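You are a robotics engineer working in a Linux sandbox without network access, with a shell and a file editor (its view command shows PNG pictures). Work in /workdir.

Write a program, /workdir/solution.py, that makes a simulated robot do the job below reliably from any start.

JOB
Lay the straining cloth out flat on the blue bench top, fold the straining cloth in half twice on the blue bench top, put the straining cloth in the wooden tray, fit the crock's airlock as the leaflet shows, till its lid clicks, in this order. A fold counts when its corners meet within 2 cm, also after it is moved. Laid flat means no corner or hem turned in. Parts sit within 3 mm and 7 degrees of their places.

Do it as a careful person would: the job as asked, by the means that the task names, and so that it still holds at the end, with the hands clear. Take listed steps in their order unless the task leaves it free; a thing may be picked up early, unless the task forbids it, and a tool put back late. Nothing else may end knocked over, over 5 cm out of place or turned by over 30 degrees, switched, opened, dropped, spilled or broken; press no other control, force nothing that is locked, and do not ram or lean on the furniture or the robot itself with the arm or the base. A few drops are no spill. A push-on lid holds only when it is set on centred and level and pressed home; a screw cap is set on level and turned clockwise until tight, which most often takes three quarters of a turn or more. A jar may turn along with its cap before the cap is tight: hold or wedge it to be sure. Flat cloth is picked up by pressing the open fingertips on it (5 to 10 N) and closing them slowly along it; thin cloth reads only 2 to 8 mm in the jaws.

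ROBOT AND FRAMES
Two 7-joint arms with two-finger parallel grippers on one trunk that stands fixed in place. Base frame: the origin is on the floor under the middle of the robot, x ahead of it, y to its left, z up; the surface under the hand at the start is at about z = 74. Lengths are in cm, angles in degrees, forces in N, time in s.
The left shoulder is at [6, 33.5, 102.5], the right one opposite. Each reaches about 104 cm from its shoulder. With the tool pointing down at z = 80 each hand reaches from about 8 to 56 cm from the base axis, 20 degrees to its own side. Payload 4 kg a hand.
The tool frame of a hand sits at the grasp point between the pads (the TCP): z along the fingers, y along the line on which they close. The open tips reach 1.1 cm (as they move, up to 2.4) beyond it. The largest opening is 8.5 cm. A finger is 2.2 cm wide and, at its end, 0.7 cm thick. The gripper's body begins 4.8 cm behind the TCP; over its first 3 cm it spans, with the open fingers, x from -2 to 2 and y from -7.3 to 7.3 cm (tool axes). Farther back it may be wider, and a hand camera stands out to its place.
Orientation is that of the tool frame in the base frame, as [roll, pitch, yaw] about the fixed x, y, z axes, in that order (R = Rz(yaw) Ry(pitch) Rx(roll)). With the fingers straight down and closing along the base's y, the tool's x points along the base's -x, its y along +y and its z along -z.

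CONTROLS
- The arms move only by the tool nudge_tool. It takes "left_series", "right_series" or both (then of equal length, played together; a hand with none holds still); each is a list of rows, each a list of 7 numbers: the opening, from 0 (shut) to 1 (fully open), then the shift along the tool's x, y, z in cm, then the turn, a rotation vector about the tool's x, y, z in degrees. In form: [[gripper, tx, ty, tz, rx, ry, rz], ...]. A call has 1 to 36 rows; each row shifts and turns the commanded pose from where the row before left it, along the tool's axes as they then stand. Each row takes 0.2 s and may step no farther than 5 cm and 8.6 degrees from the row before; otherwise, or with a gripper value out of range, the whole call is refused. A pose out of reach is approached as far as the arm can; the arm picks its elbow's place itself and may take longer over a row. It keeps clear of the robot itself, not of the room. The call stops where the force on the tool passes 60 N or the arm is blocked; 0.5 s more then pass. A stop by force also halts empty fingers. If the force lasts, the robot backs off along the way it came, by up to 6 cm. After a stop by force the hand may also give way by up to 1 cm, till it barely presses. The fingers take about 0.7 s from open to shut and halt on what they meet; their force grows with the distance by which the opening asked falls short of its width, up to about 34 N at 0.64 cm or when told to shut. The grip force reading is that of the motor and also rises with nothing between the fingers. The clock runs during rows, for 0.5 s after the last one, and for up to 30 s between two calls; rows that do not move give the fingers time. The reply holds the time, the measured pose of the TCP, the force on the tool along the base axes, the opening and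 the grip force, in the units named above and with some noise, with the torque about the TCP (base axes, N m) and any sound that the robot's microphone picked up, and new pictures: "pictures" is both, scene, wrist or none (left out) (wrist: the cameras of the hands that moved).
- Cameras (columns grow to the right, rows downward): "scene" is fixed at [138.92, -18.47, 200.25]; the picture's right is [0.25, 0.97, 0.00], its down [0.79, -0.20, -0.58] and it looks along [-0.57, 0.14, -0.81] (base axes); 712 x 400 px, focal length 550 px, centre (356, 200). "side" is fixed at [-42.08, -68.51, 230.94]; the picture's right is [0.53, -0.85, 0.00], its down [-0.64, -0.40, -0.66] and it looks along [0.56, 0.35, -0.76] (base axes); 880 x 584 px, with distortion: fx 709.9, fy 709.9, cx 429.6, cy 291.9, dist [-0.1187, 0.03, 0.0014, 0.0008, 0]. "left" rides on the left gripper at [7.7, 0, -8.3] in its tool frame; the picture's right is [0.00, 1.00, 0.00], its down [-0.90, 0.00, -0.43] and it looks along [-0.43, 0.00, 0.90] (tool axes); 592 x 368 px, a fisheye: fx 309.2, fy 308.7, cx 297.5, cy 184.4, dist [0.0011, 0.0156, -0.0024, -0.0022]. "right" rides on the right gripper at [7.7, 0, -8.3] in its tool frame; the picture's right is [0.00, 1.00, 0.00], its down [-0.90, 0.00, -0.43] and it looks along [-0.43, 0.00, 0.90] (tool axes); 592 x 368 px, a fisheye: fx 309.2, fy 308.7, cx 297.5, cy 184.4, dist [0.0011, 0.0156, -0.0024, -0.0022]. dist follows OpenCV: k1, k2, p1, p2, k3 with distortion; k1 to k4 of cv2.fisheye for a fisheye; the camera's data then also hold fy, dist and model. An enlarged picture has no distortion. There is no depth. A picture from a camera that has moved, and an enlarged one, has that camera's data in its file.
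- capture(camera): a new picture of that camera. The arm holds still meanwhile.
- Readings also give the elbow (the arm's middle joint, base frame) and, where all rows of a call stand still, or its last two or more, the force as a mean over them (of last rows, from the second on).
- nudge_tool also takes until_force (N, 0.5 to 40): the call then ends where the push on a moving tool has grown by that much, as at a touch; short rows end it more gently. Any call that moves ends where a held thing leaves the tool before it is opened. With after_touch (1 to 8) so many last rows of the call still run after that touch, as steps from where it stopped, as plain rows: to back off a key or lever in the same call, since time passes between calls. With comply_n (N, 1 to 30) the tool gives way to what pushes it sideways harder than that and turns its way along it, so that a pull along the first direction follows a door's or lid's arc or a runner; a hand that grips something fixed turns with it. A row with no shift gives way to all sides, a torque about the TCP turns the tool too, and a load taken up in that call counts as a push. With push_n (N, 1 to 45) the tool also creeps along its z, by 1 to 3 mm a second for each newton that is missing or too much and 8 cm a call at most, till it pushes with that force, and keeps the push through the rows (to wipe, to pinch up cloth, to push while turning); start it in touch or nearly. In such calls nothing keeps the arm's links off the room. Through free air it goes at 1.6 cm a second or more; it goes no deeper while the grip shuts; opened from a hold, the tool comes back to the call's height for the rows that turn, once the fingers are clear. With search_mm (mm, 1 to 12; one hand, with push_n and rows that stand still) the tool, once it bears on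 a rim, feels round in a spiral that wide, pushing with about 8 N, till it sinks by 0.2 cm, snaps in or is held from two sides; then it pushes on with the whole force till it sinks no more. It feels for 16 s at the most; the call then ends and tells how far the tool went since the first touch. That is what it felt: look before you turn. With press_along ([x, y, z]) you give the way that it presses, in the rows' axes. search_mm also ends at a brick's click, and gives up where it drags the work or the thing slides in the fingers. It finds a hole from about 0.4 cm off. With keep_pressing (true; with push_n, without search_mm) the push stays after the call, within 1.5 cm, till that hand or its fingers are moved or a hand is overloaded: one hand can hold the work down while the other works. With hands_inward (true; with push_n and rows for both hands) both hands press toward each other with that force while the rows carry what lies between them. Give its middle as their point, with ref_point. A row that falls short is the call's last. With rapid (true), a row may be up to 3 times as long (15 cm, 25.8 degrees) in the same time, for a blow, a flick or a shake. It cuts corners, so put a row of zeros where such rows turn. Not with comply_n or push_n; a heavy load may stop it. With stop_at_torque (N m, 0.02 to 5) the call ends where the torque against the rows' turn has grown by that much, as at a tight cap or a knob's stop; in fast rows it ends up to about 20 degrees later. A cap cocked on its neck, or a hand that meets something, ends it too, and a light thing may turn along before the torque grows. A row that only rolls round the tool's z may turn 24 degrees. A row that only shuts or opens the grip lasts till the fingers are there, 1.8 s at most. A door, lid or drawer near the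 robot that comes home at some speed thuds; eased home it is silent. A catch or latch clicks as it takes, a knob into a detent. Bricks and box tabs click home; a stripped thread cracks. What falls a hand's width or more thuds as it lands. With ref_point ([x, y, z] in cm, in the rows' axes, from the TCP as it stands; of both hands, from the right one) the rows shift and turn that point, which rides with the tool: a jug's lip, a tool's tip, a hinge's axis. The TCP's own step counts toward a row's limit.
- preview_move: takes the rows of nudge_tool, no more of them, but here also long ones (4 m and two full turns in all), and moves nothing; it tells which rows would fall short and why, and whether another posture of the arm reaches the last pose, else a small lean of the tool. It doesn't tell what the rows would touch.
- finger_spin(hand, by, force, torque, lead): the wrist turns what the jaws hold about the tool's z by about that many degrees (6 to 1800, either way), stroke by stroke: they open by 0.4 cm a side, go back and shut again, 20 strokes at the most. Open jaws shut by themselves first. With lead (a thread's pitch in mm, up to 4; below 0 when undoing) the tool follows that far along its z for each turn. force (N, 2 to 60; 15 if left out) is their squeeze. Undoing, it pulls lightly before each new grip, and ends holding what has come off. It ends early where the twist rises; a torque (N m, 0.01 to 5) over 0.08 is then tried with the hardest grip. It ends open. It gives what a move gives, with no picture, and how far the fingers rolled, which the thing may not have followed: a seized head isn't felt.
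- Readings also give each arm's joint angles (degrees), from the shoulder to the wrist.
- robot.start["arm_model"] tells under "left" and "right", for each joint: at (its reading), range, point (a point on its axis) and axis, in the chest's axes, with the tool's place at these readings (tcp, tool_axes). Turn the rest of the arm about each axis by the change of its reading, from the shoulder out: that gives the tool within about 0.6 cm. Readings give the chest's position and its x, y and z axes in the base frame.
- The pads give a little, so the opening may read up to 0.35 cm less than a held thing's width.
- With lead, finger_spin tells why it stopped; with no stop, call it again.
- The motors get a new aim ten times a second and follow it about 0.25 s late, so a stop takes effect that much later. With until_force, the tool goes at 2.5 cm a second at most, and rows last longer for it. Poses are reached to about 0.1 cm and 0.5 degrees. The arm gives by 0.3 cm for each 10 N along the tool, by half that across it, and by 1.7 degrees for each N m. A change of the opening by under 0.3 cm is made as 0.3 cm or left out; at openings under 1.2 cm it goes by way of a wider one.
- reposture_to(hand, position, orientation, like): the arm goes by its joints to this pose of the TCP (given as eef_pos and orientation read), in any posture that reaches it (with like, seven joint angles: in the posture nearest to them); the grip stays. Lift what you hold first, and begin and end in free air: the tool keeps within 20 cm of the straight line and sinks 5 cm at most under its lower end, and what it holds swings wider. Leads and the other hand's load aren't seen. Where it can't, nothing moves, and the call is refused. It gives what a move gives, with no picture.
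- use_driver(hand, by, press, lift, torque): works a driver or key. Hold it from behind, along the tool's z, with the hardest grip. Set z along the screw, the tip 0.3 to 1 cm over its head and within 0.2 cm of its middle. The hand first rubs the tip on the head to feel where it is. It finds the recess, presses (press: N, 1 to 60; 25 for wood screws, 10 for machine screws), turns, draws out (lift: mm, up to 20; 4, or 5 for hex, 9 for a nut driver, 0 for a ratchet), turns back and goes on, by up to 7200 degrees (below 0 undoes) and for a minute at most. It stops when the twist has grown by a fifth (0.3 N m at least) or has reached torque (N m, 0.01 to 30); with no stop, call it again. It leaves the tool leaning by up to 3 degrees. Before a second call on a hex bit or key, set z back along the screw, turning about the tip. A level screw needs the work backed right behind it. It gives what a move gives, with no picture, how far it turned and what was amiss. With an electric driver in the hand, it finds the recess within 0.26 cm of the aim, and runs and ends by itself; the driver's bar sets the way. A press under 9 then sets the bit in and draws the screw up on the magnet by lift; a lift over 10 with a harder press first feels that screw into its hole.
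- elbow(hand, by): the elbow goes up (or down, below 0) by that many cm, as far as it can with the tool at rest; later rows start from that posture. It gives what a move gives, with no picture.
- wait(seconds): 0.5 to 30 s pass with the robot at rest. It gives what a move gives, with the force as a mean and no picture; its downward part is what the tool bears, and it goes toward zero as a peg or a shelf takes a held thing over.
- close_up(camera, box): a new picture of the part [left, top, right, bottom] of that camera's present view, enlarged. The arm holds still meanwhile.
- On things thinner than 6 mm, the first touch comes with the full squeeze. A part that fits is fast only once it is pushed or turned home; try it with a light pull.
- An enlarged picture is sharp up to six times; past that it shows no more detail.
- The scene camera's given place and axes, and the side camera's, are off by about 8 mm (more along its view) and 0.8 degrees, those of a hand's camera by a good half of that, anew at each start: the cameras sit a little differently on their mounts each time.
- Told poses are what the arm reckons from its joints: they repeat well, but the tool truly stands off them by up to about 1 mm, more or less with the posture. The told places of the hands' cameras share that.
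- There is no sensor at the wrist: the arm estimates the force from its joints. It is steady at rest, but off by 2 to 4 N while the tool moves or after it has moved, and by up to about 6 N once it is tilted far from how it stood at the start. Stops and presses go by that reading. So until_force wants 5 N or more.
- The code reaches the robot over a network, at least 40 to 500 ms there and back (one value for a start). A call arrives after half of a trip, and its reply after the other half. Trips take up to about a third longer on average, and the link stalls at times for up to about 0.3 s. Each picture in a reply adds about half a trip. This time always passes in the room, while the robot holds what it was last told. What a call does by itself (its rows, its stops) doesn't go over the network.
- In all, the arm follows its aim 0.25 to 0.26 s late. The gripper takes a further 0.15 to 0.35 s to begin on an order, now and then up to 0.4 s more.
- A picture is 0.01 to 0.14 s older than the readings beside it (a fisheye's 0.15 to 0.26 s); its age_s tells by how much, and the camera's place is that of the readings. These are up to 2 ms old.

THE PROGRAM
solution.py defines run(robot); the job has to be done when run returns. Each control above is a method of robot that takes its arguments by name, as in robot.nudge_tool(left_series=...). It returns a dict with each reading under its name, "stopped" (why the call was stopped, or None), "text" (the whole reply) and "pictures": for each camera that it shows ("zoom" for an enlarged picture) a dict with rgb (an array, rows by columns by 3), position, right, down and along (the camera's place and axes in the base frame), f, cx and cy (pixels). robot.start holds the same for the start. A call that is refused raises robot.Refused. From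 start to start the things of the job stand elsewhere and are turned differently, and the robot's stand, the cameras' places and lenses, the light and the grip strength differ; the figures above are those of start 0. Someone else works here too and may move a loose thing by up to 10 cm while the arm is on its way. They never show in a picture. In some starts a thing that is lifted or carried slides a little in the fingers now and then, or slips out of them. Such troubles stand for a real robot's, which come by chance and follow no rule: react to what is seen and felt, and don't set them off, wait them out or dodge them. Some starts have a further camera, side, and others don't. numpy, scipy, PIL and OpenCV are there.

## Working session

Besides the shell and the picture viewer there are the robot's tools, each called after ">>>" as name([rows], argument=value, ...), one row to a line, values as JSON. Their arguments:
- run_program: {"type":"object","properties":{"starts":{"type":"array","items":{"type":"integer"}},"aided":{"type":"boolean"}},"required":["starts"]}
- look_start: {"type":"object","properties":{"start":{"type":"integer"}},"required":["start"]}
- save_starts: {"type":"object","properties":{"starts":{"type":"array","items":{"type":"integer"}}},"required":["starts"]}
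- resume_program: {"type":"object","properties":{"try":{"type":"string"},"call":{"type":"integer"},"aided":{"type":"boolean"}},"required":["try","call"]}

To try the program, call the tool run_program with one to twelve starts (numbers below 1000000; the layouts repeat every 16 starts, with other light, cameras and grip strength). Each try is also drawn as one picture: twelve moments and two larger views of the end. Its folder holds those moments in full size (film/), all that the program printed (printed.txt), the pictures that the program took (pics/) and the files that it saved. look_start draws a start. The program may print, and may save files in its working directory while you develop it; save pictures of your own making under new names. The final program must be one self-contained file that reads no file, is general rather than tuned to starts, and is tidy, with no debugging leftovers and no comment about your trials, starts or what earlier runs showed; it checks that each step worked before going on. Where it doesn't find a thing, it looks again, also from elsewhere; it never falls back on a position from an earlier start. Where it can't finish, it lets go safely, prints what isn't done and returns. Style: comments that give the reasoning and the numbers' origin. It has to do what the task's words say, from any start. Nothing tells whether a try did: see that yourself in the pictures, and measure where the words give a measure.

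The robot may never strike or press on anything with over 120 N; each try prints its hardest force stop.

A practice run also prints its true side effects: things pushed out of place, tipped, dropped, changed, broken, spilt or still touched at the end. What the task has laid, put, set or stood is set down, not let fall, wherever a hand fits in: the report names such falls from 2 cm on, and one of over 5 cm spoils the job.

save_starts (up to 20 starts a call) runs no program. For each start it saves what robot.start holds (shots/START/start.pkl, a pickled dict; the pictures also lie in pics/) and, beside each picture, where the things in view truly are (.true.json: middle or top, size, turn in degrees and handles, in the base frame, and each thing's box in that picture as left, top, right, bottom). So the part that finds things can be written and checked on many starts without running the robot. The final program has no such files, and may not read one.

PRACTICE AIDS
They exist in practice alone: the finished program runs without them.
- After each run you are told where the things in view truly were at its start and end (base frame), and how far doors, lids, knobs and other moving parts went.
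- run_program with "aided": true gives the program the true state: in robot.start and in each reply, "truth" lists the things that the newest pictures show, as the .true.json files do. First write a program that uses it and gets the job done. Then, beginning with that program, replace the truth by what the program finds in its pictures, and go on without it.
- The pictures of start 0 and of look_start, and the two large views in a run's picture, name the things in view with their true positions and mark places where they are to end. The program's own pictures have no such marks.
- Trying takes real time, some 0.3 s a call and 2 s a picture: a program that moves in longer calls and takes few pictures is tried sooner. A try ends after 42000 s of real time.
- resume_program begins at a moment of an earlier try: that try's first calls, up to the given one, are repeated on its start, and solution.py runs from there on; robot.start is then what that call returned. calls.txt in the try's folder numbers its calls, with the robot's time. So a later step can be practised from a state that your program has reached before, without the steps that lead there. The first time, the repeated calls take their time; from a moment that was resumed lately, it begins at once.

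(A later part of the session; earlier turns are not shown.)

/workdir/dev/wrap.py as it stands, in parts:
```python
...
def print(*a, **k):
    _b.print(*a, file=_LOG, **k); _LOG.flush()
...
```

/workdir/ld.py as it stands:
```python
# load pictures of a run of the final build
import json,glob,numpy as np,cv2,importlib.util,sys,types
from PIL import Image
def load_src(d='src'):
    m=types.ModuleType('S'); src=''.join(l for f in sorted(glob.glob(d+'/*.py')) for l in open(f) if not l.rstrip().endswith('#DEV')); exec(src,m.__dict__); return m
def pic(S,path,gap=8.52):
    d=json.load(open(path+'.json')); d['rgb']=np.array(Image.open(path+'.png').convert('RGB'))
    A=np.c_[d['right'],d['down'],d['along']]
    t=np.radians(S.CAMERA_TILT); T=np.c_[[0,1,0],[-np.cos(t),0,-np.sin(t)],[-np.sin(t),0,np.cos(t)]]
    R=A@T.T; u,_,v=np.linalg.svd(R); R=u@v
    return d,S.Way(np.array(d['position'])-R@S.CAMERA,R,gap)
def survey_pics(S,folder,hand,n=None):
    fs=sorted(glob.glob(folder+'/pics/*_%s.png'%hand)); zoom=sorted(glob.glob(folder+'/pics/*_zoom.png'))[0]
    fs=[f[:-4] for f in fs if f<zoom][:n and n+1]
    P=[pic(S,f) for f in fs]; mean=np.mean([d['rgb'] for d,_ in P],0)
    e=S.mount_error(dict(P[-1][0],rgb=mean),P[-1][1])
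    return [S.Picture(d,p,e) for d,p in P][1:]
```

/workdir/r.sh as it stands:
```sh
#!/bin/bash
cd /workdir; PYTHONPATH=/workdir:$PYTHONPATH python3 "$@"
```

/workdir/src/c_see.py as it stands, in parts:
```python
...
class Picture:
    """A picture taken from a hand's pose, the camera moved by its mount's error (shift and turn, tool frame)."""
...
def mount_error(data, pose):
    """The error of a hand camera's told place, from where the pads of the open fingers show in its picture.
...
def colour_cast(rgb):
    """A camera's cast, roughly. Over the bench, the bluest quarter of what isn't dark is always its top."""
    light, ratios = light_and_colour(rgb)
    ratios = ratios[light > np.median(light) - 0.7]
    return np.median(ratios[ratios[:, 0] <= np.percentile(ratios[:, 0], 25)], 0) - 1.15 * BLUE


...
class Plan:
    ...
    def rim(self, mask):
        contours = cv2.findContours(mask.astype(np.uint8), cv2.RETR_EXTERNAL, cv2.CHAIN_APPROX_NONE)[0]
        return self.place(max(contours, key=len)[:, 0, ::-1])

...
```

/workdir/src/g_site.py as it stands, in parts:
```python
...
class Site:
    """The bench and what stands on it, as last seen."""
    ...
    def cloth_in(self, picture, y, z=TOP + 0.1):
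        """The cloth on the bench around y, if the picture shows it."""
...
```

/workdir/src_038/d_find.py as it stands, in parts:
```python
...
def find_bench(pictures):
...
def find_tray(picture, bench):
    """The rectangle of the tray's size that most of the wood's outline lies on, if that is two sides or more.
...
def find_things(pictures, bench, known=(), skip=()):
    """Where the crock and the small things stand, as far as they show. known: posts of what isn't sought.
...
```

```bash
cd /workdir && cat src/c_see.py && cat src/g_site.py && cat src/d_find.py
```

```text
# ------------------------------------------------------------------------------------------------- cameras

BLUE = np.array([-0.28, -0.18])         # the top's colour against white; where no glare lies on it, 1.15 times that


class Picture:
    """A picture taken from a hand's pose, the camera moved by its mount's error (shift and turn, tool frame)."""

    def __init__(self, data, pose, error=np.zeros(6), cast=np.zeros(2)):
        self.data, self.rgb, self.pose, self.cast = data, data['rgb'], pose, cast
        self.position = np.asarray(data['position']) + pose.R @ error[:3]
        axes = np.c_[data['right'], data['down'], data['along']]
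        self.axes = Rot.from_rotvec(pose.R @ error[3:], degrees=True).as_matrix() @ axes

    def project(self, points):
        x, y, z = np.moveaxis((np.asarray(points) - self.position) @ self.axes, -1, 0)
        data = self.data
        if data.get('model') == 'fisheye':
            radius = np.hypot(x, y) + 1e-9
            angle = np.arctan2(radius, z)
            scale = angle * (1 + sum(k * angle ** (2 * n + 2) for n, k in enumerate(data['dist']))) / radius
        else:
            scale = 1 / np.maximum(z, 1e-3)
        return np.stack([data['cx'] + data['f'] * x * scale, data['cy'] + data.get('fy', data['f']) * y * scale], -1)

    def on_level(self, points, z):
        """Where points seem to lie if they are taken to be at the height z."""
        rays = np.asarray(points) - self.position
        return self.position[:2] + rays[..., :2] * (z - self.position[2]) / rays[..., 2:]


def sample(image, rows, columns):
    return ndi.map_coordinates(image, [rows, columns], order=1, mode='nearest')


def mount_error(data, pose):
    """The error of a hand camera's told place, from where the pads of the open fingers show in its picture.

    Work is done close to the fingers, and there this leaves less than 1 mm.
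    """
    # Outline of a pad in the tool frame: outer front edge, tip, inner edge of the tip, inner back edge. The
    # tip's front corner is rounded, so the outline runs a quarter of a cm inside the pad's full width.
    corners = np.array([(0.84, 5.11, 0.35), (0.84, 5.11, 1.05), (0.84, 4.26, 1.05), (-1.1, 4.26, 1.05),
                        (-1.1, 4.26, -2.5)])
    points, ahead = [], []
    for s in (1, -1):
        for a, b, count in zip(corners * (1, s, 1), corners[1:] * (1, s, 1), (4, 6, 12, 16)):
            points += [a + (b - a) * k for k in np.linspace(0.2, 0.8, count)]
            ahead += [unit(b - a) * 0.05 * s] * count
    R, told = pose.R, Picture(data, pose)
    points = pose.p + np.array(points) @ R.T
    along = told.project(points + np.array(ahead) @ R.T) - told.project(points)
    outward = np.c_[-along[:, 1], along[:, 0]] / np.linalg.norm(along, axis=1)[:, None]
    light = cv2.GaussianBlur(data['rgb'].max(2).astype(np.float32) + 15, (0, 0), 0.8)

    def brightening(image, pixels, width):
        outer, inner = pixels + outward * width, pixels - outward * width
        return sample(image, outer[..., 1], outer[..., 0]) - sample(image, inner[..., 1], inner[..., 0])

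    # A coarse search over shifts of three times the stated error, then a fit to the edges themselves.
    best, error = -1, None
    for depth in np.arange(-1.6, 1.61, 0.2):
        shifts = np.c_[grid(1.3, 0.07), np.full(len(grid(1.3, 0.07)), depth)] @ told.axes.T
        scores = np.clip(brightening(np.log(light), told.project(points - shifts[:, None]), 2.5), -0.3, 0.4).mean(1)
        if scores.max() > best:
            best, error = scores.max(), np.r_[R.T @ shifts[scores.argmax()], 0, 0, 0]
    for reach in (4, 3):
        pixels = Picture(data, pose, error).project(points)
        steps = np.arange(-reach, reach + 0.01, 0.1)
        rise = brightening(light, pixels + steps[:, None, None] * outward, 0.7)
        edges, clear = pixels + steps[rise.argmax(0), None] * outward, rise.max(0) > 8

        def misfit(e):
            off = ((Picture(data, pose, e).project(points) - edges) * outward).sum(1)
            return np.r_[off * clear, e / 0.33]         # the mounts are good to about 0.33 cm and degrees an axis

        error = least_squares(misfit, error, loss='soft_l1').x
    return error


def light_and_colour(rgb):
    """Colours are log ratios, which shade doesn't change: red against blue, and red against green."""
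    light = np.log(cv2.GaussianBlur(rgb.astype(np.float32), (0, 0), 0.8) + 3)
    return light.max(2), light[..., :1] - light[..., [2, 1]]


def colour_cast(rgb):
    """A camera's cast, roughly. Over the bench, the bluest quarter of what isn't dark is always its top."""
    light, ratios = light_and_colour(rgb)
    ratios = ratios[light > np.median(light) - 0.7]
    return np.median(ratios[ratios[:, 0] <= np.percentile(ratios[:, 0], 25)], 0) - 1.15 * BLUE


def disk(radius):
    return cv2.getStructuringElement(cv2.MORPH_ELLIPSE, (2 * round(radius) + 1,) * 2)


def largest(mask):
    labels, count = ndi.label(mask)
    return labels == np.bincount(labels[mask]).argmax() if count else mask


class Plan:
    """A picture seen from straight above, as if everything in it lay at the height z."""

    def __init__(self, picture, centre, half, z=TOP, density=10):
        self.picture, self.z, self.density = picture, z, density
        self.origin = np.asarray(centre[:2], float) - half
        rows, columns = (np.ones(2) * half * 2 * density).astype(int)
        self.points = self.place(np.stack(np.mgrid[:rows, :columns], -1))
        points = np.dstack([self.points, np.full((rows, columns), z)])
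        pixels = picture.project(points).astype(np.float32)
        self.rgb = cv2.remap(picture.rgb, pixels[..., 0], pixels[..., 1], cv2.INTER_LINEAR,
                             borderMode=cv2.BORDER_REPLICATE)
        self.seen = ((pixels > 1) & (pixels < np.array(picture.rgb.shape[1::-1]) - 2)).all(2)
        rays = (points - picture.position) / distance(points, picture.position)[..., None]
        for ball, radius in list(zip(*hand_balls(picture.pose)))[:10]:      # the hand's own fingers
            self.seen &= rays @ unit(ball - picture.position) < math.cos(radius / distance(ball, picture.position))
        # Where enough of the top shows, it gives the cast under the light of this very place.
        light, ratios = light_and_colour(self.rgb)
        blue = (ratios[..., 0] < picture.cast[0] - 0.12) & self.seen
        cast = np.median(ratios[blue], 0) - BLUE if blue.mean() > 0.05 else picture.cast
        self.warm, self.red = np.moveaxis(ratios - cast, -1, 0)
        self.hue, self.strength = np.degrees(np.arctan2(self.red, self.warm)), np.hypot(self.red, self.warm)
        self.light = light - (np.median(light[blue]) if blue.any() else light.mean())

    def place(self, cells):
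        return self.origin + np.asarray(cells) / self.density

    def at(self, layer, points):
        cells = (np.asarray(points) - self.origin) * self.density
        return sample(layer.astype(np.float32), cells[..., 0], cells[..., 1])

    def coloured(self, hues, least):
        return (self.hue > hues[0]) & (self.hue < hues[1]) & (self.strength > least) & self.seen

    def bench(self):
        return (self.warm < -0.08) & (self.red > -0.42) & (self.light > -0.8) & self.seen

    def morph(self, mask, operation, radius):
        return cv2.morphologyEx(mask.astype(np.uint8), operation, disk(radius * self.density)) > 0

    def rim(self, mask):
        contours = cv2.findContours(mask.astype(np.uint8), cv2.RETR_EXTERNAL, cv2.CHAIN_APPROX_NONE)[0]
        return self.place(max(contours, key=len)[:, 0, ::-1])

    def hidden_by(self, posts):
        """What upright cylinders (x, y, radius, top) cover in this view."""
        mask = np.zeros(self.seen.shape, np.uint8)
        for x, y, radius, top in posts:
            rings = [np.r_[(x, y) + radius * heading(a), z] for a in range(0, 360, 30) for z in (TOP, top)]
            cells = (self.picture.on_level(rings, self.z) - self.origin) * self.density
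            cv2.fillConvexPoly(mask, cv2.convexHull(cells[:, ::-1].round().astype(np.int32)), 1)
        return mask > 0


class Eyes:
    """The two hand cameras."""

    def __init__(self, arms):
        self.arms = arms
        self.errors = {hand: () for hand in HANDS}      # of mount and colour, once they are known
        # Whole pictures with the fingers wide open.
        self.plain = {hand: [Picture(arms.robot.start['pictures'][hand], arms.pose(hand))] for hand in HANDS}

    def viewpoint(self, hand, position, azimuth=0.0, lean=CAMERA_TILT):
        """The waypoint that puts the camera at position. Where it stays short of that, it leans toward there."""
        R = downward(azimuth, lean)
        camera = eased(hand, Way(position - R @ CAMERA, R)).p + R @ CAMERA
        short = (position - camera)[:2] @ heading(azimuth)
        R = downward(azimuth, lean + math.degrees(math.atan2(short, camera[2] - TOP)))
        return eased(hand, Way(camera - R @ CAMERA, R, OPEN))

    def aim(self, ways):
        """Go up, over to the waypoints, and let the arms come to rest: a picture is up to 0.26 s old."""
        arms = self.arms
        for last_go in (False, True):
            try:
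                arms.go({hand: [arms.raised(hand, 100), way, Way()] for hand, way in ways.items()})
                if last_go or not any(map(arms.flipped, ways)):
                    return
            except Trouble:
                if last_go:
                    raise
            arms.rest(list(ways))

    def whole(self, hand):
        data = self.arms.robot.capture(camera=hand)['pictures'][hand]
        picture = Picture(data, self.arms.pose(hand), *self.errors[hand])
        if picture.pose.gap > OPEN - 0.1:
            self.plain[hand].append(picture)
        return picture

    def calibrate(self, hand):
        """Returns the pictures taken so far, corrected. In their mean the background fades and the fingers stay."""
        last, mean = self.plain[hand][-1], np.mean([each.rgb for each in self.plain[hand]], 0)
        self.errors[hand] = (mount_error(dict(last.data, rgb=mean), last.pose),
                             colour_cast(np.hstack([each.rgb for each in self.plain[hand]])))
        self.plain[hand] = [Picture(each.data, each.pose, *self.errors[hand]) for each in self.plain[hand]]
        return self.plain[hand][1:]

    def enlarged(self, hand, centre, half):
        """An enlarged picture of the level square around centre."""
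        pose, earlier = self.arms.pose(hand), self.plain[hand][0]
        square = np.asarray(centre) + np.c_[grid(half, half), np.zeros(9)]
        pixels = earlier.project(earlier.pose.p + (square - pose.p) @ pose.R @ earlier.pose.R.T)
        size = np.array(earlier.rgb.shape[1::-1])
        low = np.clip(pixels.min(0), 0, size - 40)
        box = np.r_[low, np.clip(pixels.max(0), low + 40, size)].astype(int)
        reply = self.arms.robot.close_up(camera=hand, box=box.tolist())
        return Picture(reply['pictures']['zoom'], pose, *self.errors[hand])

# ------------------------------------------------------------------------------------------------ the bench

class Site:
    """The bench and what stands on it, as last seen."""

    def __init__(self, robot):
        self.arms = Arms(robot)
        self.eyes = Eyes(self.arms)
        self.bench = self.tray = self.heap = self.cloth_y = None
        self.things, self.tilts = {}, []

    def survey(self):
        """Find everything with both cameras, from further places if the first two don't show it all."""
        eyes = self.eyes
        for count, (x, y, turn) in enumerate([(52, 21, 90), (56, 21, 0), (66, 36, 0), (50, 36, 0), (66, 16, 0)]):
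            eyes.aim({hand: eyes.viewpoint(hand, (x, y * SIDE[hand], 122), -turn * SIDE[hand]) for hand in HANDS})
            for hand in HANDS:
                eyes.whole(hand)
            if count == 0:
                continue
            left, right = (eyes.calibrate(hand) for hand in HANDS)
            self.bench = bench = find_bench(left + right)
            if bench:
                self.tray = next(filter(None, (find_tray(picture, bench) for picture in right[::-1])), None)
                self.things = {}
                self.heap = self.cloth_in(right[-1], (bench.left + bench.right) / 2) or self.heap
            if bench and self.tray and self.heap:
                self.cloth_y = self.heap.centre[1]
                self.things = find_things(left, bench, [(*xy, 1.5, TOP + 4) for xy in self.heap.rim[::20]])
                if len(self.things) == len(LOOKS):
                    break
        if 'crock' not in self.things:
            raise Trouble('bench, tray, cloth and crock are not all to be seen')
        self.measure_edge()

    def measure_edge(self):
        """The fingers will work 3 mm from the bench's edge, so it is measured from close by."""
        for y in self.cloth_y + np.array([-16, -28, -4]):
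            edge = self.bench.edge
            self.eyes.aim({'right': self.eyes.viewpoint('right', (edge + 8, y, TOP + 25), lean=10)})
            picture = self.eyes.enlarged('right', (edge, y, TOP), 10)
            edge = edge_near(picture, edge, y + np.arange(-8, 8.1, 0.5), 2.5)
            if edge is not None:
                self.bench = self.bench._replace(edge=edge)
                return
        raise Trouble("the bench's edge is not to be seen")

    def posts(self):
        return posts_of(self.things) + tray_posts(self.tray)

    def cloth_in(self, picture, y, z=TOP + 0.1):
        """The cloth on the bench around y, if the picture shows it."""
        edge, right, left = self.bench
        plan = Plan(picture, (edge + 21, y), 27, z)
        posts = posts_of(self.things)
        if self.tray:
            posts += tray_posts(self.tray) + [(*self.tray.centre, TRAY_SIDE / 2, TRAY_TOP)]
        xs, ys = np.moveaxis(plan.points, -1, 0)
        leaflet = (xs > edge + LEAFLET - 1) & (ys > (left + right) / 2 + 6)
        overhang = (xs > edge - 4.5) & (plan.light > 0)     # the floor and the robot's stand are darker than the top
        mask = cloth_mask(plan, ((xs > edge) | overhang) & (ys > right + 0.3) & ~leaflet & ~plan.hidden_by(posts))
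        return None if mask is None else Cloth(plan, mask)

    def see_cloth(self):
        """The cloth from above, with the camera turned and set off so that its fingers are out of the way."""
        edge, right, _ = self.bench
        places = [self.cloth_y, right + 63, right + 35]
        while places:
            y = places.pop(0)
            self.eyes.aim({'left': Arms.REST['left'],
                           'right': self.eyes.viewpoint('right', (edge + 19, y - 12, TOP + 52), 90)})
            picture = self.eyes.enlarged('right', (edge + 21, y, TOP), 27)
            cloth = self.cloth_in(picture, y)
            if cloth is None:
                continue
            if abs(cloth.rim[:, 1] - y).max() > 26 and abs(cloth.centre[1] - y) > 3 and places:
                places[0] = cloth.centre[1]             # it runs out of the picture
                continue
            # From this height the camera's tilt is worth 3 mm; the bench's edge in the same picture takes it out.
            # The tilt stays the same, so the median of all pictures guards against a shadow taken for that edge.
            covered = cloth.plan.points[cloth.mask & (cloth.plan.points[..., 0] < edge + 2), 1]
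            free = [line for line in y + np.arange(-26, 26, 0.5) if not (abs(covered - line) < 1.5).any()]
            seen = edge_near(picture, edge, free, 1.2) if len(free) > 8 else None
            if seen is not None:
                self.tilts.append(edge - seen)
            picture.position[0] += np.median(self.tilts or [0])
            self.cloth_y = cloth.centre[1]
            return self.cloth_in(picture, y, TOP + (0.1 if cloth.open > 0.45 else 0.6)) or cloth
        raise Trouble('the cloth is not to be seen on the bench')

    def see_things(self, skip, gap=OPEN):
        """Find the crock and the small things anew, from two sides."""
        edge, _, left = self.bench
        pictures = []
        for x, y in ((18, -44), (24, -22)):
            self.eyes.aim({'left': self.eyes.viewpoint('left', (edge + x, left + y, 122))._replace(gap=gap)})
            pictures.append(self.eyes.whole('left'))
        things = find_things(pictures, self.bench, skip=skip)
        if 'crock' not in things:
            raise Trouble('the crock is not to be seen')
        self.things = things

    def see_tray(self):
        """Find the tray anew, first where it should be. Returns the picture."""
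        edge, right, _ = self.bench
        for x, y in (self.tray.centre, (edge + 42, right + 25), (edge + 28, right + 45)):
            self.eyes.aim({'left': Arms.REST['left'], 'right': self.eyes.viewpoint('right', (x - 9, y, 122))})
            picture = self.eyes.whole('right')
            tray = find_tray(picture, self.bench)
            if tray:
                self.tray = tray
                return picture
        raise Trouble('the tray is not to be seen')

    def see_cloth_in_tray(self):
        self.see_tray()
        centre, angle, _ = self.tray
        plan = Plan(self.eyes.enlarged('right', np.r_[centre, TRAY_FLOOR], 16), centre, 16, TRAY_FLOOR + 0.6)
        mask = cloth_mask(plan, abs(spun(plan.points - centre, -angle)).max(2) < TRAY_SIDE / 2)
        return None if mask is None else Cloth(plan, mask)

    def move_tray(self, centre, angle, avoid=None):
        """Slide the tray by its left wall, taking hold away from the points to avoid. Returns a picture of it."""
        arms = self.arms
        for _ in range(4):
            picture = self.see_tray()
            tray = self.tray
            if distance(tray.centre, centre) < 2.5 and abs(tray.angle - angle) < 8:
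                return picture

            def wall(along, centre=tray.centre, angle=tray.angle):
                return centre + spun((along, (tray.size[1] - TRAY_WALL) / 2), angle)

            along = -6 if avoid is None else max((-6, -9, -3, 0),
                                                 key=lambda along: min(3.5, distance(avoid, wall(along)).min()))
            start, end = wall(along), wall(along, centre, angle)
            lean = min(range(0, 41, 2), key=lambda lean: sum(strain('right', above(xy, 1.6, downward(turn, lean)))
                                                             for xy, turn in ((start, tray.angle), (end, angle))))
            R = downward(tray.angle, lean)
            arms.go({'right': [eased('right', above(start, 20, R, 3.4)), above(start, 5, R, 3.4)]})
            if not arms.play({'right': [above(start, 1.6, R, 3.4)]}, 0.5, until_force=10):
                arms.play({'right': [Way(gap=0), Way()]})
            if abs(arms.gap('right') - TRAY_WALL) < 0.5:
                ways = [above(wall(along, tray.centre + (centre - tray.centre) * k, turn), 1.75, downward(turn, lean))
                        for k, turn in zip(np.linspace(0, 1, 5), np.linspace(tray.angle, angle, 5))]
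                if not arms.play({'right': ways + [above(end, 1.6, ways[-1].R)]}, 2.2):
                    self.tray = tray._replace(centre=np.array(centre), angle=angle)
            arms.play({'right': [Way(gap=3.0), Way(), arms.raised('right', TOP + 10)]}, 3)
        raise Trouble('the tray could not be moved')


# ------------------------------------------------------------------------------------------ finding things

# Sizes as measured in the pictures. The bench stands square to the robot, with walls behind and on the left and
# the leaflet on its last third.
BENCH_LENGTH, BENCH_DEPTH, LEAFLET = 125.6, 69.6, 43.0
TRAY_SIDE, TRAY_SHORT_SIDE, TRAY_WALL, TRAY_FLOOR, TRAY_TOP = 26.7, 25.7, 0.8, 74.4, 77.5
NECK_TOP = 89.2

Bench = namedtuple('Bench', 'edge right left')          # x of the near edge, y of the two ends
Tray = namedtuple('Tray', 'centre angle size')          # size along the angle and across it

# Radius and height of what shows from above, its hues and their least strength. The cup is white.
Look = namedtuple('Look', 'radius height hues strength')
LOOKS = {'crock': Look(5.5, 8.8, (16, 34), 0.35), 'ring': Look(2.75, 1.0, (-140, -50), 0.13),
         'lid': Look(2.05, 2.2, (33, 60), 0.4), 'block': Look(3.4, 3.0, (8, 28), 0.3),
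         'bung': Look(1.75, 2.8, (24, 42), 0.6), 'cup': Look(1.7, 4.5, None, 0.45),
         'float': Look(0.9, 3.4, (-25, 16), 0.2)}


def border(plan, axis, sign):
    """About where the blue top begins, coming along an axis from below (sign 1) or above (-1), if that shows."""
    blue = largest(plan.morph(plan.bench(), cv2.MORPH_OPEN, 0.6))
    blue, seen, places = (np.moveaxis(layer, axis, 0)[::sign] for layer in (blue, plan.seen, plan.points[..., axis]))
    first, lines = blue.argmax(0), np.arange(blue.shape[1])
    usable = (first > 3) & seen[np.maximum(first - 3, 0), lines]
    if usable.sum() < 10 * plan.density:
        return None
    return sign * np.percentile(sign * places[first, lines][usable], 15)    # things and glare only hide the border


def find_bench(pictures):
    plans = [Plan(picture, picture.position, np.array([32, 55]), density=4) for picture in pictures]
    edges, ends = ([place for place in (border(plan, *way) for plan in plans) if place is not None]
                   for way in ((0, 1), (1, -1)))
    if not edges or not ends:
        return None
    return Bench(np.median(edges), max(ends) - BENCH_LENGTH, max(ends))


def edge_near(picture, x, lines, reach):
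    """x of the bench's edge: the sharpest change of colour near x along the given lines of y. None if unclear."""
    half = np.ptp(lines) / 2
    plan = Plan(picture, (x, min(lines) + half), np.array([reach, half]) + 0.3, density=20)
    change = np.linalg.norm(ndi.gaussian_filter(plan.rgb.astype(np.float32), (2, 4, 0), order=(1, 0, 0)), axis=2)
    columns = ((np.asarray(lines) - plan.origin[1]) * plan.density).astype(int)
    columns = columns[plan.seen[:, columns].all(0)]
    places = plan.points[change[:, columns].argmax(0), 0, 0]
    agreeing = abs(places[:, None] - places) < 0.15
    if len(places) < 8 or agreeing.sum(1).max() < 0.4 * len(places):
        return None
    return places[agreeing[agreeing.sum(1).argmax()]].mean()


def find_tray(picture, bench):
    """The rectangle of the tray's size that most of the wood's outline lies on, if that is two sides or more.

    So neither cloth that touches the tray matters, nor floor and wall, which are brown too, right behind it.
    """
    plan = Plan(picture, picture.position, 40, TRAY_TOP, 6)
    x, y = np.moveaxis(picture.on_level(np.dstack([plan.points, np.full(plan.seen.shape, TRAY_TOP)]), TOP), -1, 0)
    on_bench = (x > bench.edge + 0.7) & (x < bench.edge + BENCH_DEPTH - 0.7) & (y > bench.right + 0.7)
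    wood = plan.coloured((5, 31), 0.3) & on_bench
    wood = largest(plan.morph(plan.morph(wood, cv2.MORPH_CLOSE, 0.2), cv2.MORPH_OPEN, 0.4))
    if wood.sum() < 150 * plan.density ** 2:
        return None
    rim, middle = plan.rim(wood), plan.points[wood].mean(0)
    rim = rim[plan.at(plan.morph(on_bench & plan.seen, cv2.MORPH_ERODE, 0.5), rim) > 0.5] - middle
    nadir, height = picture.position[:2] - middle, picture.position[2]
    line, shifts, best = np.arange(-25, 25, 0.1), np.arange(-5, 5, 0.05), (0, None)
    for angle in np.arange(-45, 45, 0.5):
        counts = [ndi.gaussian_filter1d(np.histogram(places, np.r_[line, 25])[0] * 5.0 / plan.density, 2)
                  for places in spun(rim, -angle).T]    # at a peak, the cm of outline on that line
        for size in np.array([(TRAY_SIDE, TRAY_SHORT_SIDE), (TRAY_SHORT_SIDE, TRAY_SIDE)]):
            votes = []
            for count, span, under in zip(counts, size, spun(nadir, -angle)):
                sides = shifts[:, None] + (-span / 2, span / 2) - under
                # Of a wall that faces the camera, the outline shows the foot, which seems nearer to it than the rim.
                sides *= np.where(sides * (1, -1) > 0, (height - TRAY_TOP) / (height - TOP), 1)
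                votes.append(np.interp(under + sides, line + 0.05, count).sum(1))
            votes = np.array(votes)
            if votes.max(1).sum() > best[0] and votes.max(1).min() > 12:
                best = (votes.max(1).sum(), Tray(middle + spun(shifts[votes.argmax(1)], angle), angle, size))
    print('TRAYVOTES', round(float(best[0])))  #DEV
    return best[1] if best[0] > 35 else None


def tray_posts(tray):
    offsets = [offset for offset in grid(1, 0.2) if abs(offset).max() > 0.9]
    return [(*(tray.centre + spun(offset * (tray.size / 2 - 0.8), tray.angle)), 1.2, TRAY_TOP) for offset in offsets]


def posts_of(things):
    """Upright cylinders (x, y, radius, top) round the things; the cup may be standing or lying."""
    shapes = {'crock': [(5.75, 85), (3.5, 87), (2.0, NECK_TOP)], 'cup': [(2.0, 81), (4.0, 77.4)],
              'block': [(4.4, 77)], 'float': [(0.9, 78)]}
    return [(*xy, radius, top) for name, xy in things.items()
            for radius, top in shapes.get(name, [(LOOKS[name].radius, TOP + LOOKS[name].height)])]


def coloured_like(plan, name):
    look = LOOKS[name]
    if look.hues is None:                               # warmer or lighter than the top round it, glare or not
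        warmer, lighter = (layer - ndi.median_filter(layer[::4, ::4], 3 * plan.density).repeat(4, 0).repeat(4, 1)
                           [:len(layer), :layer.shape[1]] for layer in (plan.warm, plan.light))
        return ((warmer > 0.12) | (lighter > 0.2)) & (plan.strength < look.strength)
    return plan.coloured(look.hues, look.strength)


def find_things(pictures, bench, known=(), skip=()):
    """Where the crock and the small things stand, as far as they show. known: posts of what isn't sought.

    Each is sought as a patch of its colour and size with blue top round it, at its own height so that the views
    agree; what has been found hides what lies behind it.
    """
    centre, half, density = (bench.edge + LEAFLET / 2 + 2, bench.left - 35), np.array([LEAFLET / 2 + 6, 37]), 5
    things, posts = {}, list(known)
    for name, look in LOOKS.items():
        if name in skip:
            continue
        plans = [Plan(picture, centre, half, TOP + look.height, density) for picture in pictures]
        shown = [plan.seen & ~plan.hidden_by(posts) for plan in plans]

        def share(masks, inner, outer):
            radii = np.hypot(*np.mgrid[-40:41, -40:41]) / density
            kernel = ((radii >= inner) & (radii <= outer)).astype(np.float32)
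            part, whole = (cv2.filter2D(np.sum(layers, 0, dtype=np.float32), -1, kernel / kernel.sum())
                           for layers in ([mask & each for mask, each in zip(masks, shown)], shown))
            return part / (whole + 0.15)

        own, blue = [coloured_like(plan, name) for plan in plans], [plan.bench() for plan in plans]
        hole = {'ring': 2.0, 'bung': 0.6}.get(name, 0)
        around = (look.radius + 1.2, look.radius + 2.4)
        score = share(own, hole, look.radius - 0.1) * (1 - share(own, *around)) * (0.3 + 0.7 * share(blue, *around))
        if hole:
            score *= 1 - share(own, 0, hole - 0.3) / 2
        x, y = np.moveaxis(plans[0].points, -1, 0)
        score *= (x > bench.edge) & (x < bench.edge + LEAFLET - 1) & (y < bench.left)
        if score.max() > 0.2:
            things[name] = plans[0].points[largest(score > 0.9 * score.max())].mean(0)
            posts.append((*things[name], look.radius + 0.8, posts_of({name: things[name]})[0][3]))
        print(name, round(float(score.max()), 2), end=' ')  #DEV
    return things
```

```bash
cd /workdir && cat tr.py; cat t66.py | head -60; ls runs | tail -40; ls runs/038_start410/pics | head -40
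```

```text
# in-tray cases: last tray zoom of each run with the true spread
from ld import *
import re,os,pickle
known={208:1.14,209:.9,210:1.67,212:2.45,214:.86,215:1.6,216:.8,217:1.0,218:1.35,221:1.45,222:1.25,223:1.25,127:.9,124:1.15,126:1.9,119:.8,112:3.9,115:1.8,122:1.3,123:1.0,125:1.4,117:1.05,121:1.0,
400:2.33,401:1.3,402:.79,403:.94,404:.99,405:.9,406:.71,407:1.08,408:1.1,409:1.16,411:.91}
def cases(S):
    out=[]
    for d in sorted(glob.glob('runs/03[0-8]_start*')+glob.glob('runs/02[29]_start*')):
        st=int(re.search(r'start(\d+)',d).group(1)); sp=known.get(st); T=None
        if os.path.exists(d+'/log.txt'):
            end=[l for l in open(d+'/log.txt') if l.startswith('CLOTH END')]
            m=end and 'put it in' not in end[0] and re.search(r"'own_corners': (\[\[.*?\]\])",end[0])
            if m: T=np.array(eval(m.group(1))); sp=np.linalg.norm(T[:,None]-T[None],axis=-1).max()
        if sp is None or not os.path.exists(d+'/pics/000_right.png'): continue
        fs=sorted(f[:-4] for f in glob.glob(d+'/pics/*.png'))
        pairs=[(a,b) for a,b in zip(fs,fs[1:]) if a.endswith('_right') and b.endswith('_zoom') and int(b[-8:-5])-int(a[-9:-6])==1 and np.allclose(json.load(open(a+'.json'))['position'],json.load(open(b+'.json'))['position'],atol=0.2)]
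        if not pairs: continue
        try: e=survey_err(S,d)
        except Exception as x: print(d,x); continue
        a,b=pairs[-1]; da,pose=pic(S,a); db=pic(S,b)[0]
        out.append(dict(run=d[5:],sp=sp,T=T,whole=(da,tuple(pose)),zoom=db,err=e))
    return out
def survey_err(S,d,hand='right'):
    fs=sorted(glob.glob(d+'/pics/*_%s.png'%hand))[:3]; P=[pic(S,f[:-4]) for f in fs]
    return S.mount_error(dict(P[-1][0],rgb=np.mean([x['rgb'] for x,_ in P],0)),P[-1][1])
if __name__=='__main__':
    S=load_src(); C=cases(S)
    for c in C:
        pose=S.Way(*c['whole'][1]); w=S.Picture(c['whole'][0],pose,c['err'])
        t=S.find_tray(w,S.Bench(20,-200,100)); c['tray']=t and tuple(t)
    pickle.dump(C,open('v/tray.pkl','wb')); print(len(C),[(c['run'],round(c['sp'],1),bool(c['tray'])) for c in C])
from tr import *
S=load_src(); np.set_printoptions(precision=2,suppress=True,linewidth=200)
d='runs/038_start400'; e=survey_err(S,d); el=survey_err(S,d,'left')
site=S.Site.__new__(S.Site); site.bench=S.Bench(37.2,-72.7,52.9); site.things={}; site.tray=None
def over(n,size):
    z,pose=pic(S,'%s/pics/%03d_zoom'%(d,n)); p=S.Picture(z,pose,e); c=site.cloth_in(p,p.position[1]+12); o=c.outline([size]); o.corners[:2,1]=c.front(size[0]).corners[:2,1]
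    print(n,'sides',S.sides_of(o),'gaps',o.gaps,o.corners.round(1).tolist()); return o
for a,l,r,b in ((139,159,160,167),(288,307,308,315)):
    o=over(a,(34.4,39)); f=over(b,(17.2,39)); fw=S.heading(o.angle)
    print('misses',S.sides_of(f)*(1,2,1,2)+(0,1,0,1)-np.tile(o.size[::-1],2))
    for h,n,k,er in (('left',l,3,el),('right',r,2,e)):
        z,pose=pic(S,'%s/pics/%03d_%s'%(d,n,h),0); print(h,S.corner_near(S.Picture(z,pose,er),o.corners[k]-(2.5,0),-fw,-S.SIDE[h]*S.across(fw)),o.corners[k]-(2.5,0))
o=over(329,(39,17.2)); fw=S.heading(o.angle); z,pose=pic(S,d+'/pics/345_left',0); print(S.corner_near(S.Picture(z,pose,el),o.corners[3]-(2.5,0),-fw,-S.across(fw)),o.corners[3]-(2.5,0)); over(353,(19.5,17.2))
d='runs/038_start402'; el=survey_err(S,d,'left')
for n in (304,311,339,346,374):
    z,pose=pic(S,'%s/pics/%03d_zoom'%(d,n)); print(n,S.find_round(S.Picture(z,pose,el),np.array([74.3,15.7,90.4]),S.BUNG.edges,1.5), S.find_round(S.Picture(z,pose,el),np.array([74.3,15.7,90.4]),S.BUNG.edges[:2],1.5).support)
032_start208
032_start209
032_start210
032_start212
032_start214
032_start215
032_start216
032_start217
032_start218
032_start221
032_start222
032_start223
033_start218
034_start218
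035_start218
036_start218
037_start304
037_start306
037_start307
037_start308
037_start310
037_start311
037_start314
037_start315
037_start316
037_start317
037_start322
037_start327
038_start400
038_start401
038_start402
038_start403
038_start404
038_start405
038_start406
038_start407
038_start408
038_start409
038_start410
038_start411
000_left.json
000_left.png
000_right.json
000_right.png
000_scene.json
000_scene.png
000_side.json
000_side.png
002_left.json
002_left.png
003_right.json
003_right.png
006_left.json
006_left.png
007_right.json
007_right.png
009_left.json
009_left.png
010_right.json
010_right.png
013_left.json
013_left.png
014_right.json
014_right.png
016_left.json
016_left.png
018_right.json
018_right.png
021_zoom.json
021_zoom.png
023_zoom.json
023_zoom.png
026_zoom.json
026_zoom.png
```

```bash
cd /workdir && nproc && cat > t68.py <<'E'
from ld import *
import multiprocessing as mp, os, pickle
np.set_printoptions(precision=2,suppress=True,linewidth=220)
def survey(S,folder,gain=(1,1,1),n=2):
    out={}; P={}
    for hand in ('left','right'):
        fs=sorted(glob.glob(folder+'/pics/*_%s.png'%hand))[:n+1]
        D=[pic(S,f[:-4]) for f in fs]
        for d,_ in D: d['rgb']=np.clip(d['rgb']*np.array(gain),0,255).astype(np.uint8)
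        e=[S.mount_error(dict(D[-1][0],rgb=np.mean([d['rgb'] for d,_ in D],0)),D[-1][1])]
        if hasattr(S,'colour_cast'): e.append(S.colour_cast(np.hstack([d['rgb'] for d,_ in D]))); out['cast'+hand]=e[1]
        P[hand]=[S.Picture(d,p,*e) for d,p in D][1:]
    left,right=P['left'],P['right']
    site=S.Site.__new__(S.Site); site.things={}; site.tray=None
    site.bench=b=S.find_bench(left+right if hasattr(S,'colour_cast') else left); out['bench']=b and np.array(b)
    if not b: return out
    site.tray=t=next(filter(None,(S.find_tray(p,b) for p in right[::-1])),None); out['tray']=t and np.r_[t.centre,t.angle]
    h=site.cloth_in(right[-1],(b.left+b.right)/2); out['heap']=h and np.r_[h.centre,h.mask.sum()/100]
    if h: out['things']=S.find_things(left,b,[(*xy,1.5,S.TOP+4) for xy in h.rim[::20]])
    return out
def job(a):
    return survey(load_src(a[0]),*a[1:])
def cmp(o,n):
    s=''
    for k in ('bench','tray','heap'):
        a,b=o.get(k),n.get(k)
        s+=' %s %s'%(k,'%.2f'%abs(a-b)[:3 if k!='heap' else 2].max() if a is not None and b is not None else (a,b))
        if k=='heap' and a is not None and b is not None: s+=' area %.0f/%.0f'%(a[2],b[2])
    a,b=o.get('things',{}),n.get('things',{})
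    s+=' things %d/%d %.2f'%(len(a),len(b),max([np.linalg.norm(a[k]-b[k]) for k in a if k in b] or [0]))
    return s
if __name__=='__main__':
    F=sorted(glob.glob('runs/03[278]_start*'))
    with mp.Pool(os.cpu_count()) as p:
        O=p.map(job,[('src_038',f) for f in F]); N=p.map(job,[('src',f) for f in F])
    pickle.dump((F,O,N),open('v/t68.pkl','wb'))
    for f,o,n in zip(F,O,N): print(f[5:],n['castleft'],n['castright'],cmp(o,n))
E
time OMP_NUM_THREADS=1 timeout 560 ./r.sh t68.py
```

```text
2
032_start208 [-0.04 -0.03] [-0.06 -0.05]  bench 0.02 tray 0.50 heap 0.01 area 301/301 things 7/7 0.09
032_start209 [-0.03 -0.02] [-0.06 -0.04]  bench 0.00 tray 0.00 heap 0.00 area 365/365 things 7/7 0.02
032_start210 [0.04 0.02] [0.04 0.03]  bench 0.07 tray 0.00 heap 0.00 area 392/392 things 7/7 0.07
032_start212 [-0.13 -0.08] [-0.12 -0.08]  bench 0.11 tray 0.00 heap 0.00 area 394/395 things 7/7 0.05
032_start214 [0.04 0.01] [0.09 0.01]  bench 0.00 tray 0.00 heap 0.25 area 305/313 things 7/7 0.00
032_start215 [-0.13 -0.09] [-0.08 -0.06]  bench 0.02 tray 0.00 heap 0.02 area 331/329 things 7/7 0.05
032_start216 [0.11 0.06] [0.04 0.01]  bench 0.07 tray 0.00 heap 0.01 area 396/396 things 7/7 0.40
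032_start217 [-0.02 -0.03] [-0.09 -0.06]  bench 0.18 tray 0.00 heap 0.00 area 326/326 things 7/7 0.04
032_start218 [0.14 0.03] [ 0.02 -0.02]  bench 0.25 tray 0.00 heap 0.01 area 342/342 things 7/7 0.07
032_start221 [0.01 0.01] [-0.08 -0.04]  bench 0.01 tray 0.00 heap 0.00 area 341/341 things 7/7 0.03
032_start222 [0.04 0.02] [-0.01 -0.01]  bench 0.06 tray 0.00 heap 0.01 area 320/320 things 7/7 0.07
032_start223 [0.06 0.02] [0.11 0.01]  bench 0.12 tray 0.01 heap 0.00 area 409/408 things 7/7 0.06
037_start304 [0.02 0.02] [0.05 0.03]  bench 0.10 tray 0.00 heap 0.00 area 295/295 things 7/7 0.08
037_start306 [0.06 0.03] [0.04 0.02]  bench 0.02 tray 0.01 heap 0.01 area 380/381 things 7/7 0.02
037_start307 [0.03 0.  ] [-0.02 -0.03]  bench 0.03 tray 0.00 heap 0.00 area 317/317 things 7/7 0.04
037_start308 [-0.02 -0.01] [-0.1  -0.04]  bench 0.12 tray 0.00 heap 0.01 area 378/378 things 7/7 0.07
037_start310 [-0.02 -0.01] [-0.07 -0.03]  bench 0.00 tray 0.00 heap 0.00 area 345/345 things 7/7 0.02
037_start311 [-0.12 -0.07] [-0.14 -0.09]  bench 0.00 tray 0.00 heap 0.00 area 333/333 things 7/7 0.00
037_start314 [0.01 0.01] [0.13 0.05]  bench 0.25 tray 0.01 heap 0.01 area 344/344 things 7/7 0.06
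037_start315 [-0.04 -0.  ] [-0.05 -0.03]  bench 0.09 tray 0.00 heap 0.00 area 381/381 things 7/7 0.07
037_start316 [0.04 0.01] [0.04 0.  ]  bench 0.16 tray 0.01 heap 0.00 area 408/408 things 7/7 0.04
037_start317 [-0.06 -0.04] [-0.08 -0.08]  bench 0.01 tray 0.00 heap 0.04 area 329/324 things 7/7 0.02
037_start322 [-0.07 -0.02] [-0.1  -0.04]  bench 0.08 tray 0.01 heap 0.00 area 393/394 things 7/7 0.06
037_start327 [0.05 0.01] [ 0.   -0.02]  bench 0.17 tray 0.00 heap 0.04 area 327/330 things 7/7 0.07
038_start400 [0. 0.] [0.02 0.01]  bench 0.14 tray 0.50 heap 0.00 area 300/300 things 7/7 0.04
038_start401 [-0.14 -0.08] [-0.17 -0.09]  bench 0.01 tray 0.00 heap 0.00 area 354/354 things 7/7 0.03
038_start402 [0.07 0.03] [0.02 0.  ]  bench 0.14 tray 0.00 heap 0.01 area 380/381 things 7/7 0.27
038_start403 [-0.05  0.  ] [-0.   -0.03]  bench 0.04 tray 0.00 heap 0.00 area 318/317 things 7/7 0.04
038_start404 [0.1  0.05] [ 0.03 -0.  ]  bench 0.12 tray 0.00 heap 0.28 area 362/380 things 7/7 0.04
038_start405 [-0.06 -0.04] [-0.05 -0.04]  bench 0.11 tray 0.00 heap 0.01 area 402/402 things 7/7 0.06
038_start406 [-0.04 -0.01] [-0.01 -0.01]  bench 0.12 tray 0.00 heap 1.00 area 342/309 things 7/7 0.04
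038_start407 [-0.06 -0.03] [0. 0.]  bench 0.25 tray 0.00 heap 0.00 area 334/334 things 7/7 0.04
038_start408 [-0.07 -0.04] [-0.09 -0.05]  bench 0.10 tray 0.01 heap 0.00 area 396/396 things 7/7 0.06
038_start409 [-0.03 -0.02] [-0.06 -0.04]  bench 0.03 tray 0.00 heap 0.01 area 334/334 things 7/7 0.03
038_start410 [0.22 0.12] [-0.01 -0.04]  bench 15.01 tray 0.04 heap 0.76 area 320/343 things 6/7 41.82
038_start411 [0.07 0.05] [0.09 0.04]  bench 0.22 tray 0.00 heap 0.01 area 383/383 things 7/7 0.06
real	1m13.532s
user	2m7.057s
sys	0m4.396s
```

```bash
cd /workdir && cat > t69.py <<'E'
from t68 import *
F,O,N=pickle.load(open('v/t68.pkl','rb'))
for f,o,n in zip(F,O,N):
    if f.endswith(('410','218','314')): print(f,n['bench'],n['tray'],n['heap'],n['things'])
rows=[]
for d in ('src_038','src'):
    S=load_src(d); row=[]
    for f in ('runs/038_start404','runs/038_start406','runs/038_start410','runs/032_start214'):
        got=[]; C=S.Site.cloth_in
        def ci(self,*a,**k):
            c=C(self,*a,**k); got.append(c); return c
        S.Site.cloth_in=ci; survey(S,f); S.Site.cloth_in=C
        c=got[0]; im=c.plan.rgb.copy(); cs=cv2.findContours(c.mask.astype(np.uint8),cv2.RETR_LIST,cv2.CHAIN_APPROX_NONE)[0]; cv2.drawContours(im,cs,-1,(255,0,255),2); row.append(im[::-1,::-1])
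    rows.append(np.hstack(row))
Image.fromarray(np.vstack(rows)).resize((1600,800)).save('v/a.png')
E
OMP_NUM_THREADS=1 ./r.sh t69.py; ls shots | head -30; sed -n 1,128p src/f_cloth_see.py
```

```text
runs/032_start218 [ 37.5  -63.05  62.55] [ 70.09 -39.48  24.  ] [ 58.33   3.05 342.24] {'crock': array([72.69, 26.8 ]), 'ring': array([42.96, 49.58]), 'lid': array([59.32, 29.02]), 'block': array([45.8 , 40.58]), 'bung': array([57.87, 41.68]), 'cup': array([43.17, 27.01]), 'float': array([69.39, 47.21])}
runs/037_start314 [ 37.51 -62.86  62.74] [ 69.88 -39.29  24.  ] [ 58.22   3.25 343.78] {'crock': array([72.78, 26.78]), 'ring': array([42.98, 49.6 ]), 'lid': array([59.37, 28.95]), 'block': array([45.81, 40.54]), 'bung': array([57.95, 41.64]), 'cup': array([43.15, 27.03]), 'float': array([69.49, 47.26])}
runs/038_start410 [ 37.36 -62.5   63.1 ] [ 69.71 -39.24  24.  ] [ 58.08   3.18 343.05] {'crock': array([72.71, 26.95]), 'ring': array([42.91, 49.9 ]), 'lid': array([59.32, 29.22]), 'block': array([45.84, 40.81]), 'bung': array([57.93, 41.99]), 'cup': array([43.15, 27.22]), 'float': array([69.48, 47.49])}
0
1
10
11
12
13
14
15
2
3
4
5
6
7
8
9
# ------------------------------------------------------------------------------------------ seeing the cloth

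WIDTH, LENGTH = 34.4, 39.0              # along the hems and between them
STRIPE = 3.9                            # from a hem to the middle of its pair of stripes
WHOLE = [(LENGTH, WIDTH), (WIDTH, LENGTH)]

# Corners go near left, near right, far right, far left. size is (depth, width), as it should be. The tips are
# where the cloth comes nearest to the corners, the gaps how near, and spill how far it sticks out of the rectangle.
Outline = namedtuple('Outline', 'corners angle size tips gaps spill')


def sides_of(outline):
    """Lengths of the near, right, far and left side."""
    return distance(outline.corners, np.roll(outline.corners, -1, 0))


def cloth_mask(plan, allowed):
    """The largest patch of cream with red stripes, out to the sharpest edge round it."""
    allowed = allowed & plan.seen
    stripes = plan.coloured((30, 70), 0.3) & allowed
    burnt = plan.rgb[..., :2].min(2) > 243              # in a bright picture the cream turns white
    pale = (plan.warm > 0.05) & (plan.strength < 0.42) & (abs(plan.red) < 0.16) & (plan.light > -0.7) | burnt
    patches = plan.morph(pale & allowed | stripes, cv2.MORPH_CLOSE, 0.3)
    patches = plan.morph(patches, cv2.MORPH_OPEN, 0.4)          # without the joints of the floor
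    core = largest(plan.morph(ndi.binary_fill_holes(patches), cv2.MORPH_OPEN, 1.0))
    if (core & pale).sum() < 50 * plan.density ** 2:
        return None
    # Glare turns the blue top grey, so only what is nearly as warm as the cloth, or clearly blue, is sure.
    cream, zone = np.percentile(plan.warm[core & pale], 60), plan.morph(core, cv2.MORPH_DILATE, 1.6)
    markers = np.zeros(core.shape, np.int32)
    wood = plan.morph(plan.coloured((5, 28), 0.45), cv2.MORPH_OPEN, 0.5)
    markers[(plan.warm < cream - 0.28) | wood | ~allowed | ~zone] = 1
    sure = pale & (plan.warm > cream - 0.09) | burnt | stripes
    markers[plan.morph(sure & patches & zone, cv2.MORPH_ERODE, 0.1)] = 2
    grown = cv2.watershed(np.ascontiguousarray(plan.rgb), markers) == 2
    return ndi.binary_fill_holes(largest(plan.morph(grown, cv2.MORPH_OPEN, 0.2)))


def corner_near(picture, guess, *sides):
    """The place near guess from which two edges of the cloth run along sides. Where none shows, guess itself."""
    plan, places, steps = Plan(picture, guess, 7, TOP + 0.2), guess + grid(2.5, 0.1), []
    cream = np.clip((plan.warm + 0.28) / 0.5, 0, 1)     # 0 on the blue top
    for along, inward in (sides, sides[::-1]):
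        line = places[:, None] + np.outer(np.arange(0.3, 2.8, 0.3), along)
        step = plan.at(cream, line + 0.2 * inward) - plan.at(cream, line - 0.2 * inward)
        steps.append((step * plan.at(plan.seen, line)).mean(1))
    best = np.argmax(sum(steps))
    return places[best] if min(step[best] for step in steps) > 0.2 else guess


class Cloth:
    """The cloth as one picture shows it."""

    def __init__(self, plan, mask):
        self.plan, self.mask = plan, mask
        self.open = mask.sum() / plan.density ** 2 / (WIDTH * LENGTH)
        self.centre = plan.points[mask].mean(0)
        self.rim = plan.rim(mask)
        red = plan.coloured((30, 70), 0.3) & plan.morph(mask, cv2.MORPH_ERODE, 0.2)
        self.stripes = plan.points[::2, ::2][red[::2, ::2]]

    def outline(self, sizes):
        """The rectangle of one of the sizes that most of the rim and the stripes agree with.

        The far side counts for less: it is the one that was held last, and may be turned in.
        """
        line, best = np.arange(-60, 60, 0.1), None

        def tally(places, blur):
            return ndi.gaussian_filter1d(np.histogram(places, np.r_[line, 60])[0].astype(float), blur * 10)

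        for angle in np.arange(-45, 45, 0.5):
            rim, stripes = (spun(points - self.centre, -angle) for points in (self.rim, self.stripes))
            rims, reds = [tally(each, 0.4) for each in rim.T], [tally(each, 0.9) for each in stripes.T]
            for size in sizes:
                score, middle = 0, []
                for span, edges, red, trust in zip(size, rims, reds, (0.5, 1)):
                    def at(values, offset):
                        return np.interp(line + offset, line, values)

                    below = np.cumsum(edges)
                    outside = at(below, -span / 2 - 1) + below[-1] - at(below, span / 2 + 1)
                    votes = at(edges, -span / 2) + trust * at(edges, span / 2) - 0.08 * outside
                    if span == LENGTH:
                        votes += at(red, STRIPE - span / 2) + at(red, span / 2 - STRIPE)
                    score += votes.max()
                    middle.append(line[votes.argmax()] + 0.05)
                if best is None or score > best[0]:
                    best = (score, angle, np.array(size), np.array(middle))
        _, angle, size, middle = best
        rim = spun(self.rim - self.centre, -angle) - middle
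        corners = np.array([self.corner(size / 2 - rim * signs, size) * -signs + size / 2 * signs
                            for signs in np.array([(-1, 1), (-1, -1), (1, -1), (1, 1)])])
        corners = self.centre + spun(corners + middle, angle)
        tips = self.rim[distance(self.rim[:, None], corners).argmin(0)]
        return Outline(corners, angle, size, tips, distance(tips, corners), (abs(rim) - size / 2).max())

    def front(self, depth):
        """An outline from the near side alone, which holds even where another side is turned in."""
        def straight_part(angle):
            x = spun(self.rim, -angle)[:, 0]
            lines = x.min() + np.arange(0, 3, 0.1)
            votes = np.exp(-((x[:, None] - lines) / 0.5) ** 2).sum(0)
            return votes.max(), angle, lines[votes.argmax()]

        _, angle, line = max(map(straight_part, np.arange(-30, 30, 0.5)))
        x, y = spun(self.rim, -angle).T
        strip, near = y[abs(x - line - 1.75) < 1.25], []
        for end, inward in ((strip.max(), -1), (strip.min(), 1)):
            beside = x[(abs(y - end - 4 * inward) < 2) & (x < line + 2.5)]
            near.append((np.median(beside) if len(beside) else line, end))
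        corners = spun(np.r_[near, np.array(near[::-1]) + (depth, 0)], angle)
        tips = self.rim[distance(self.rim[:, None], corners).argmin(0)]
        return Outline(corners, angle, np.array([depth, np.ptp(strip)]), tips, distance(tips, corners), 0.0)

    @staticmethod
    def corner(rim, size):
        """Where the two sides meet, with the rim given from the rectangle's corner inward. Cloth shears a little."""
        corner = np.zeros(2)
        for axis in (0, 1):
            along, off = rim[:, 1 - axis], rim[:, axis]
            near = (along > 2.5) & (along < min(14, size[1 - axis] - 2.5)) & (abs(off) < 2)
            if near.sum() > 70:
                line = np.polyfit(along[near], off[near], 1)
                if abs(line[0]) < 0.15 and np.std(off[near] - np.polyval(line, along[near])) < 0.2:
                    corner[axis] = line[1]
        return corner
```

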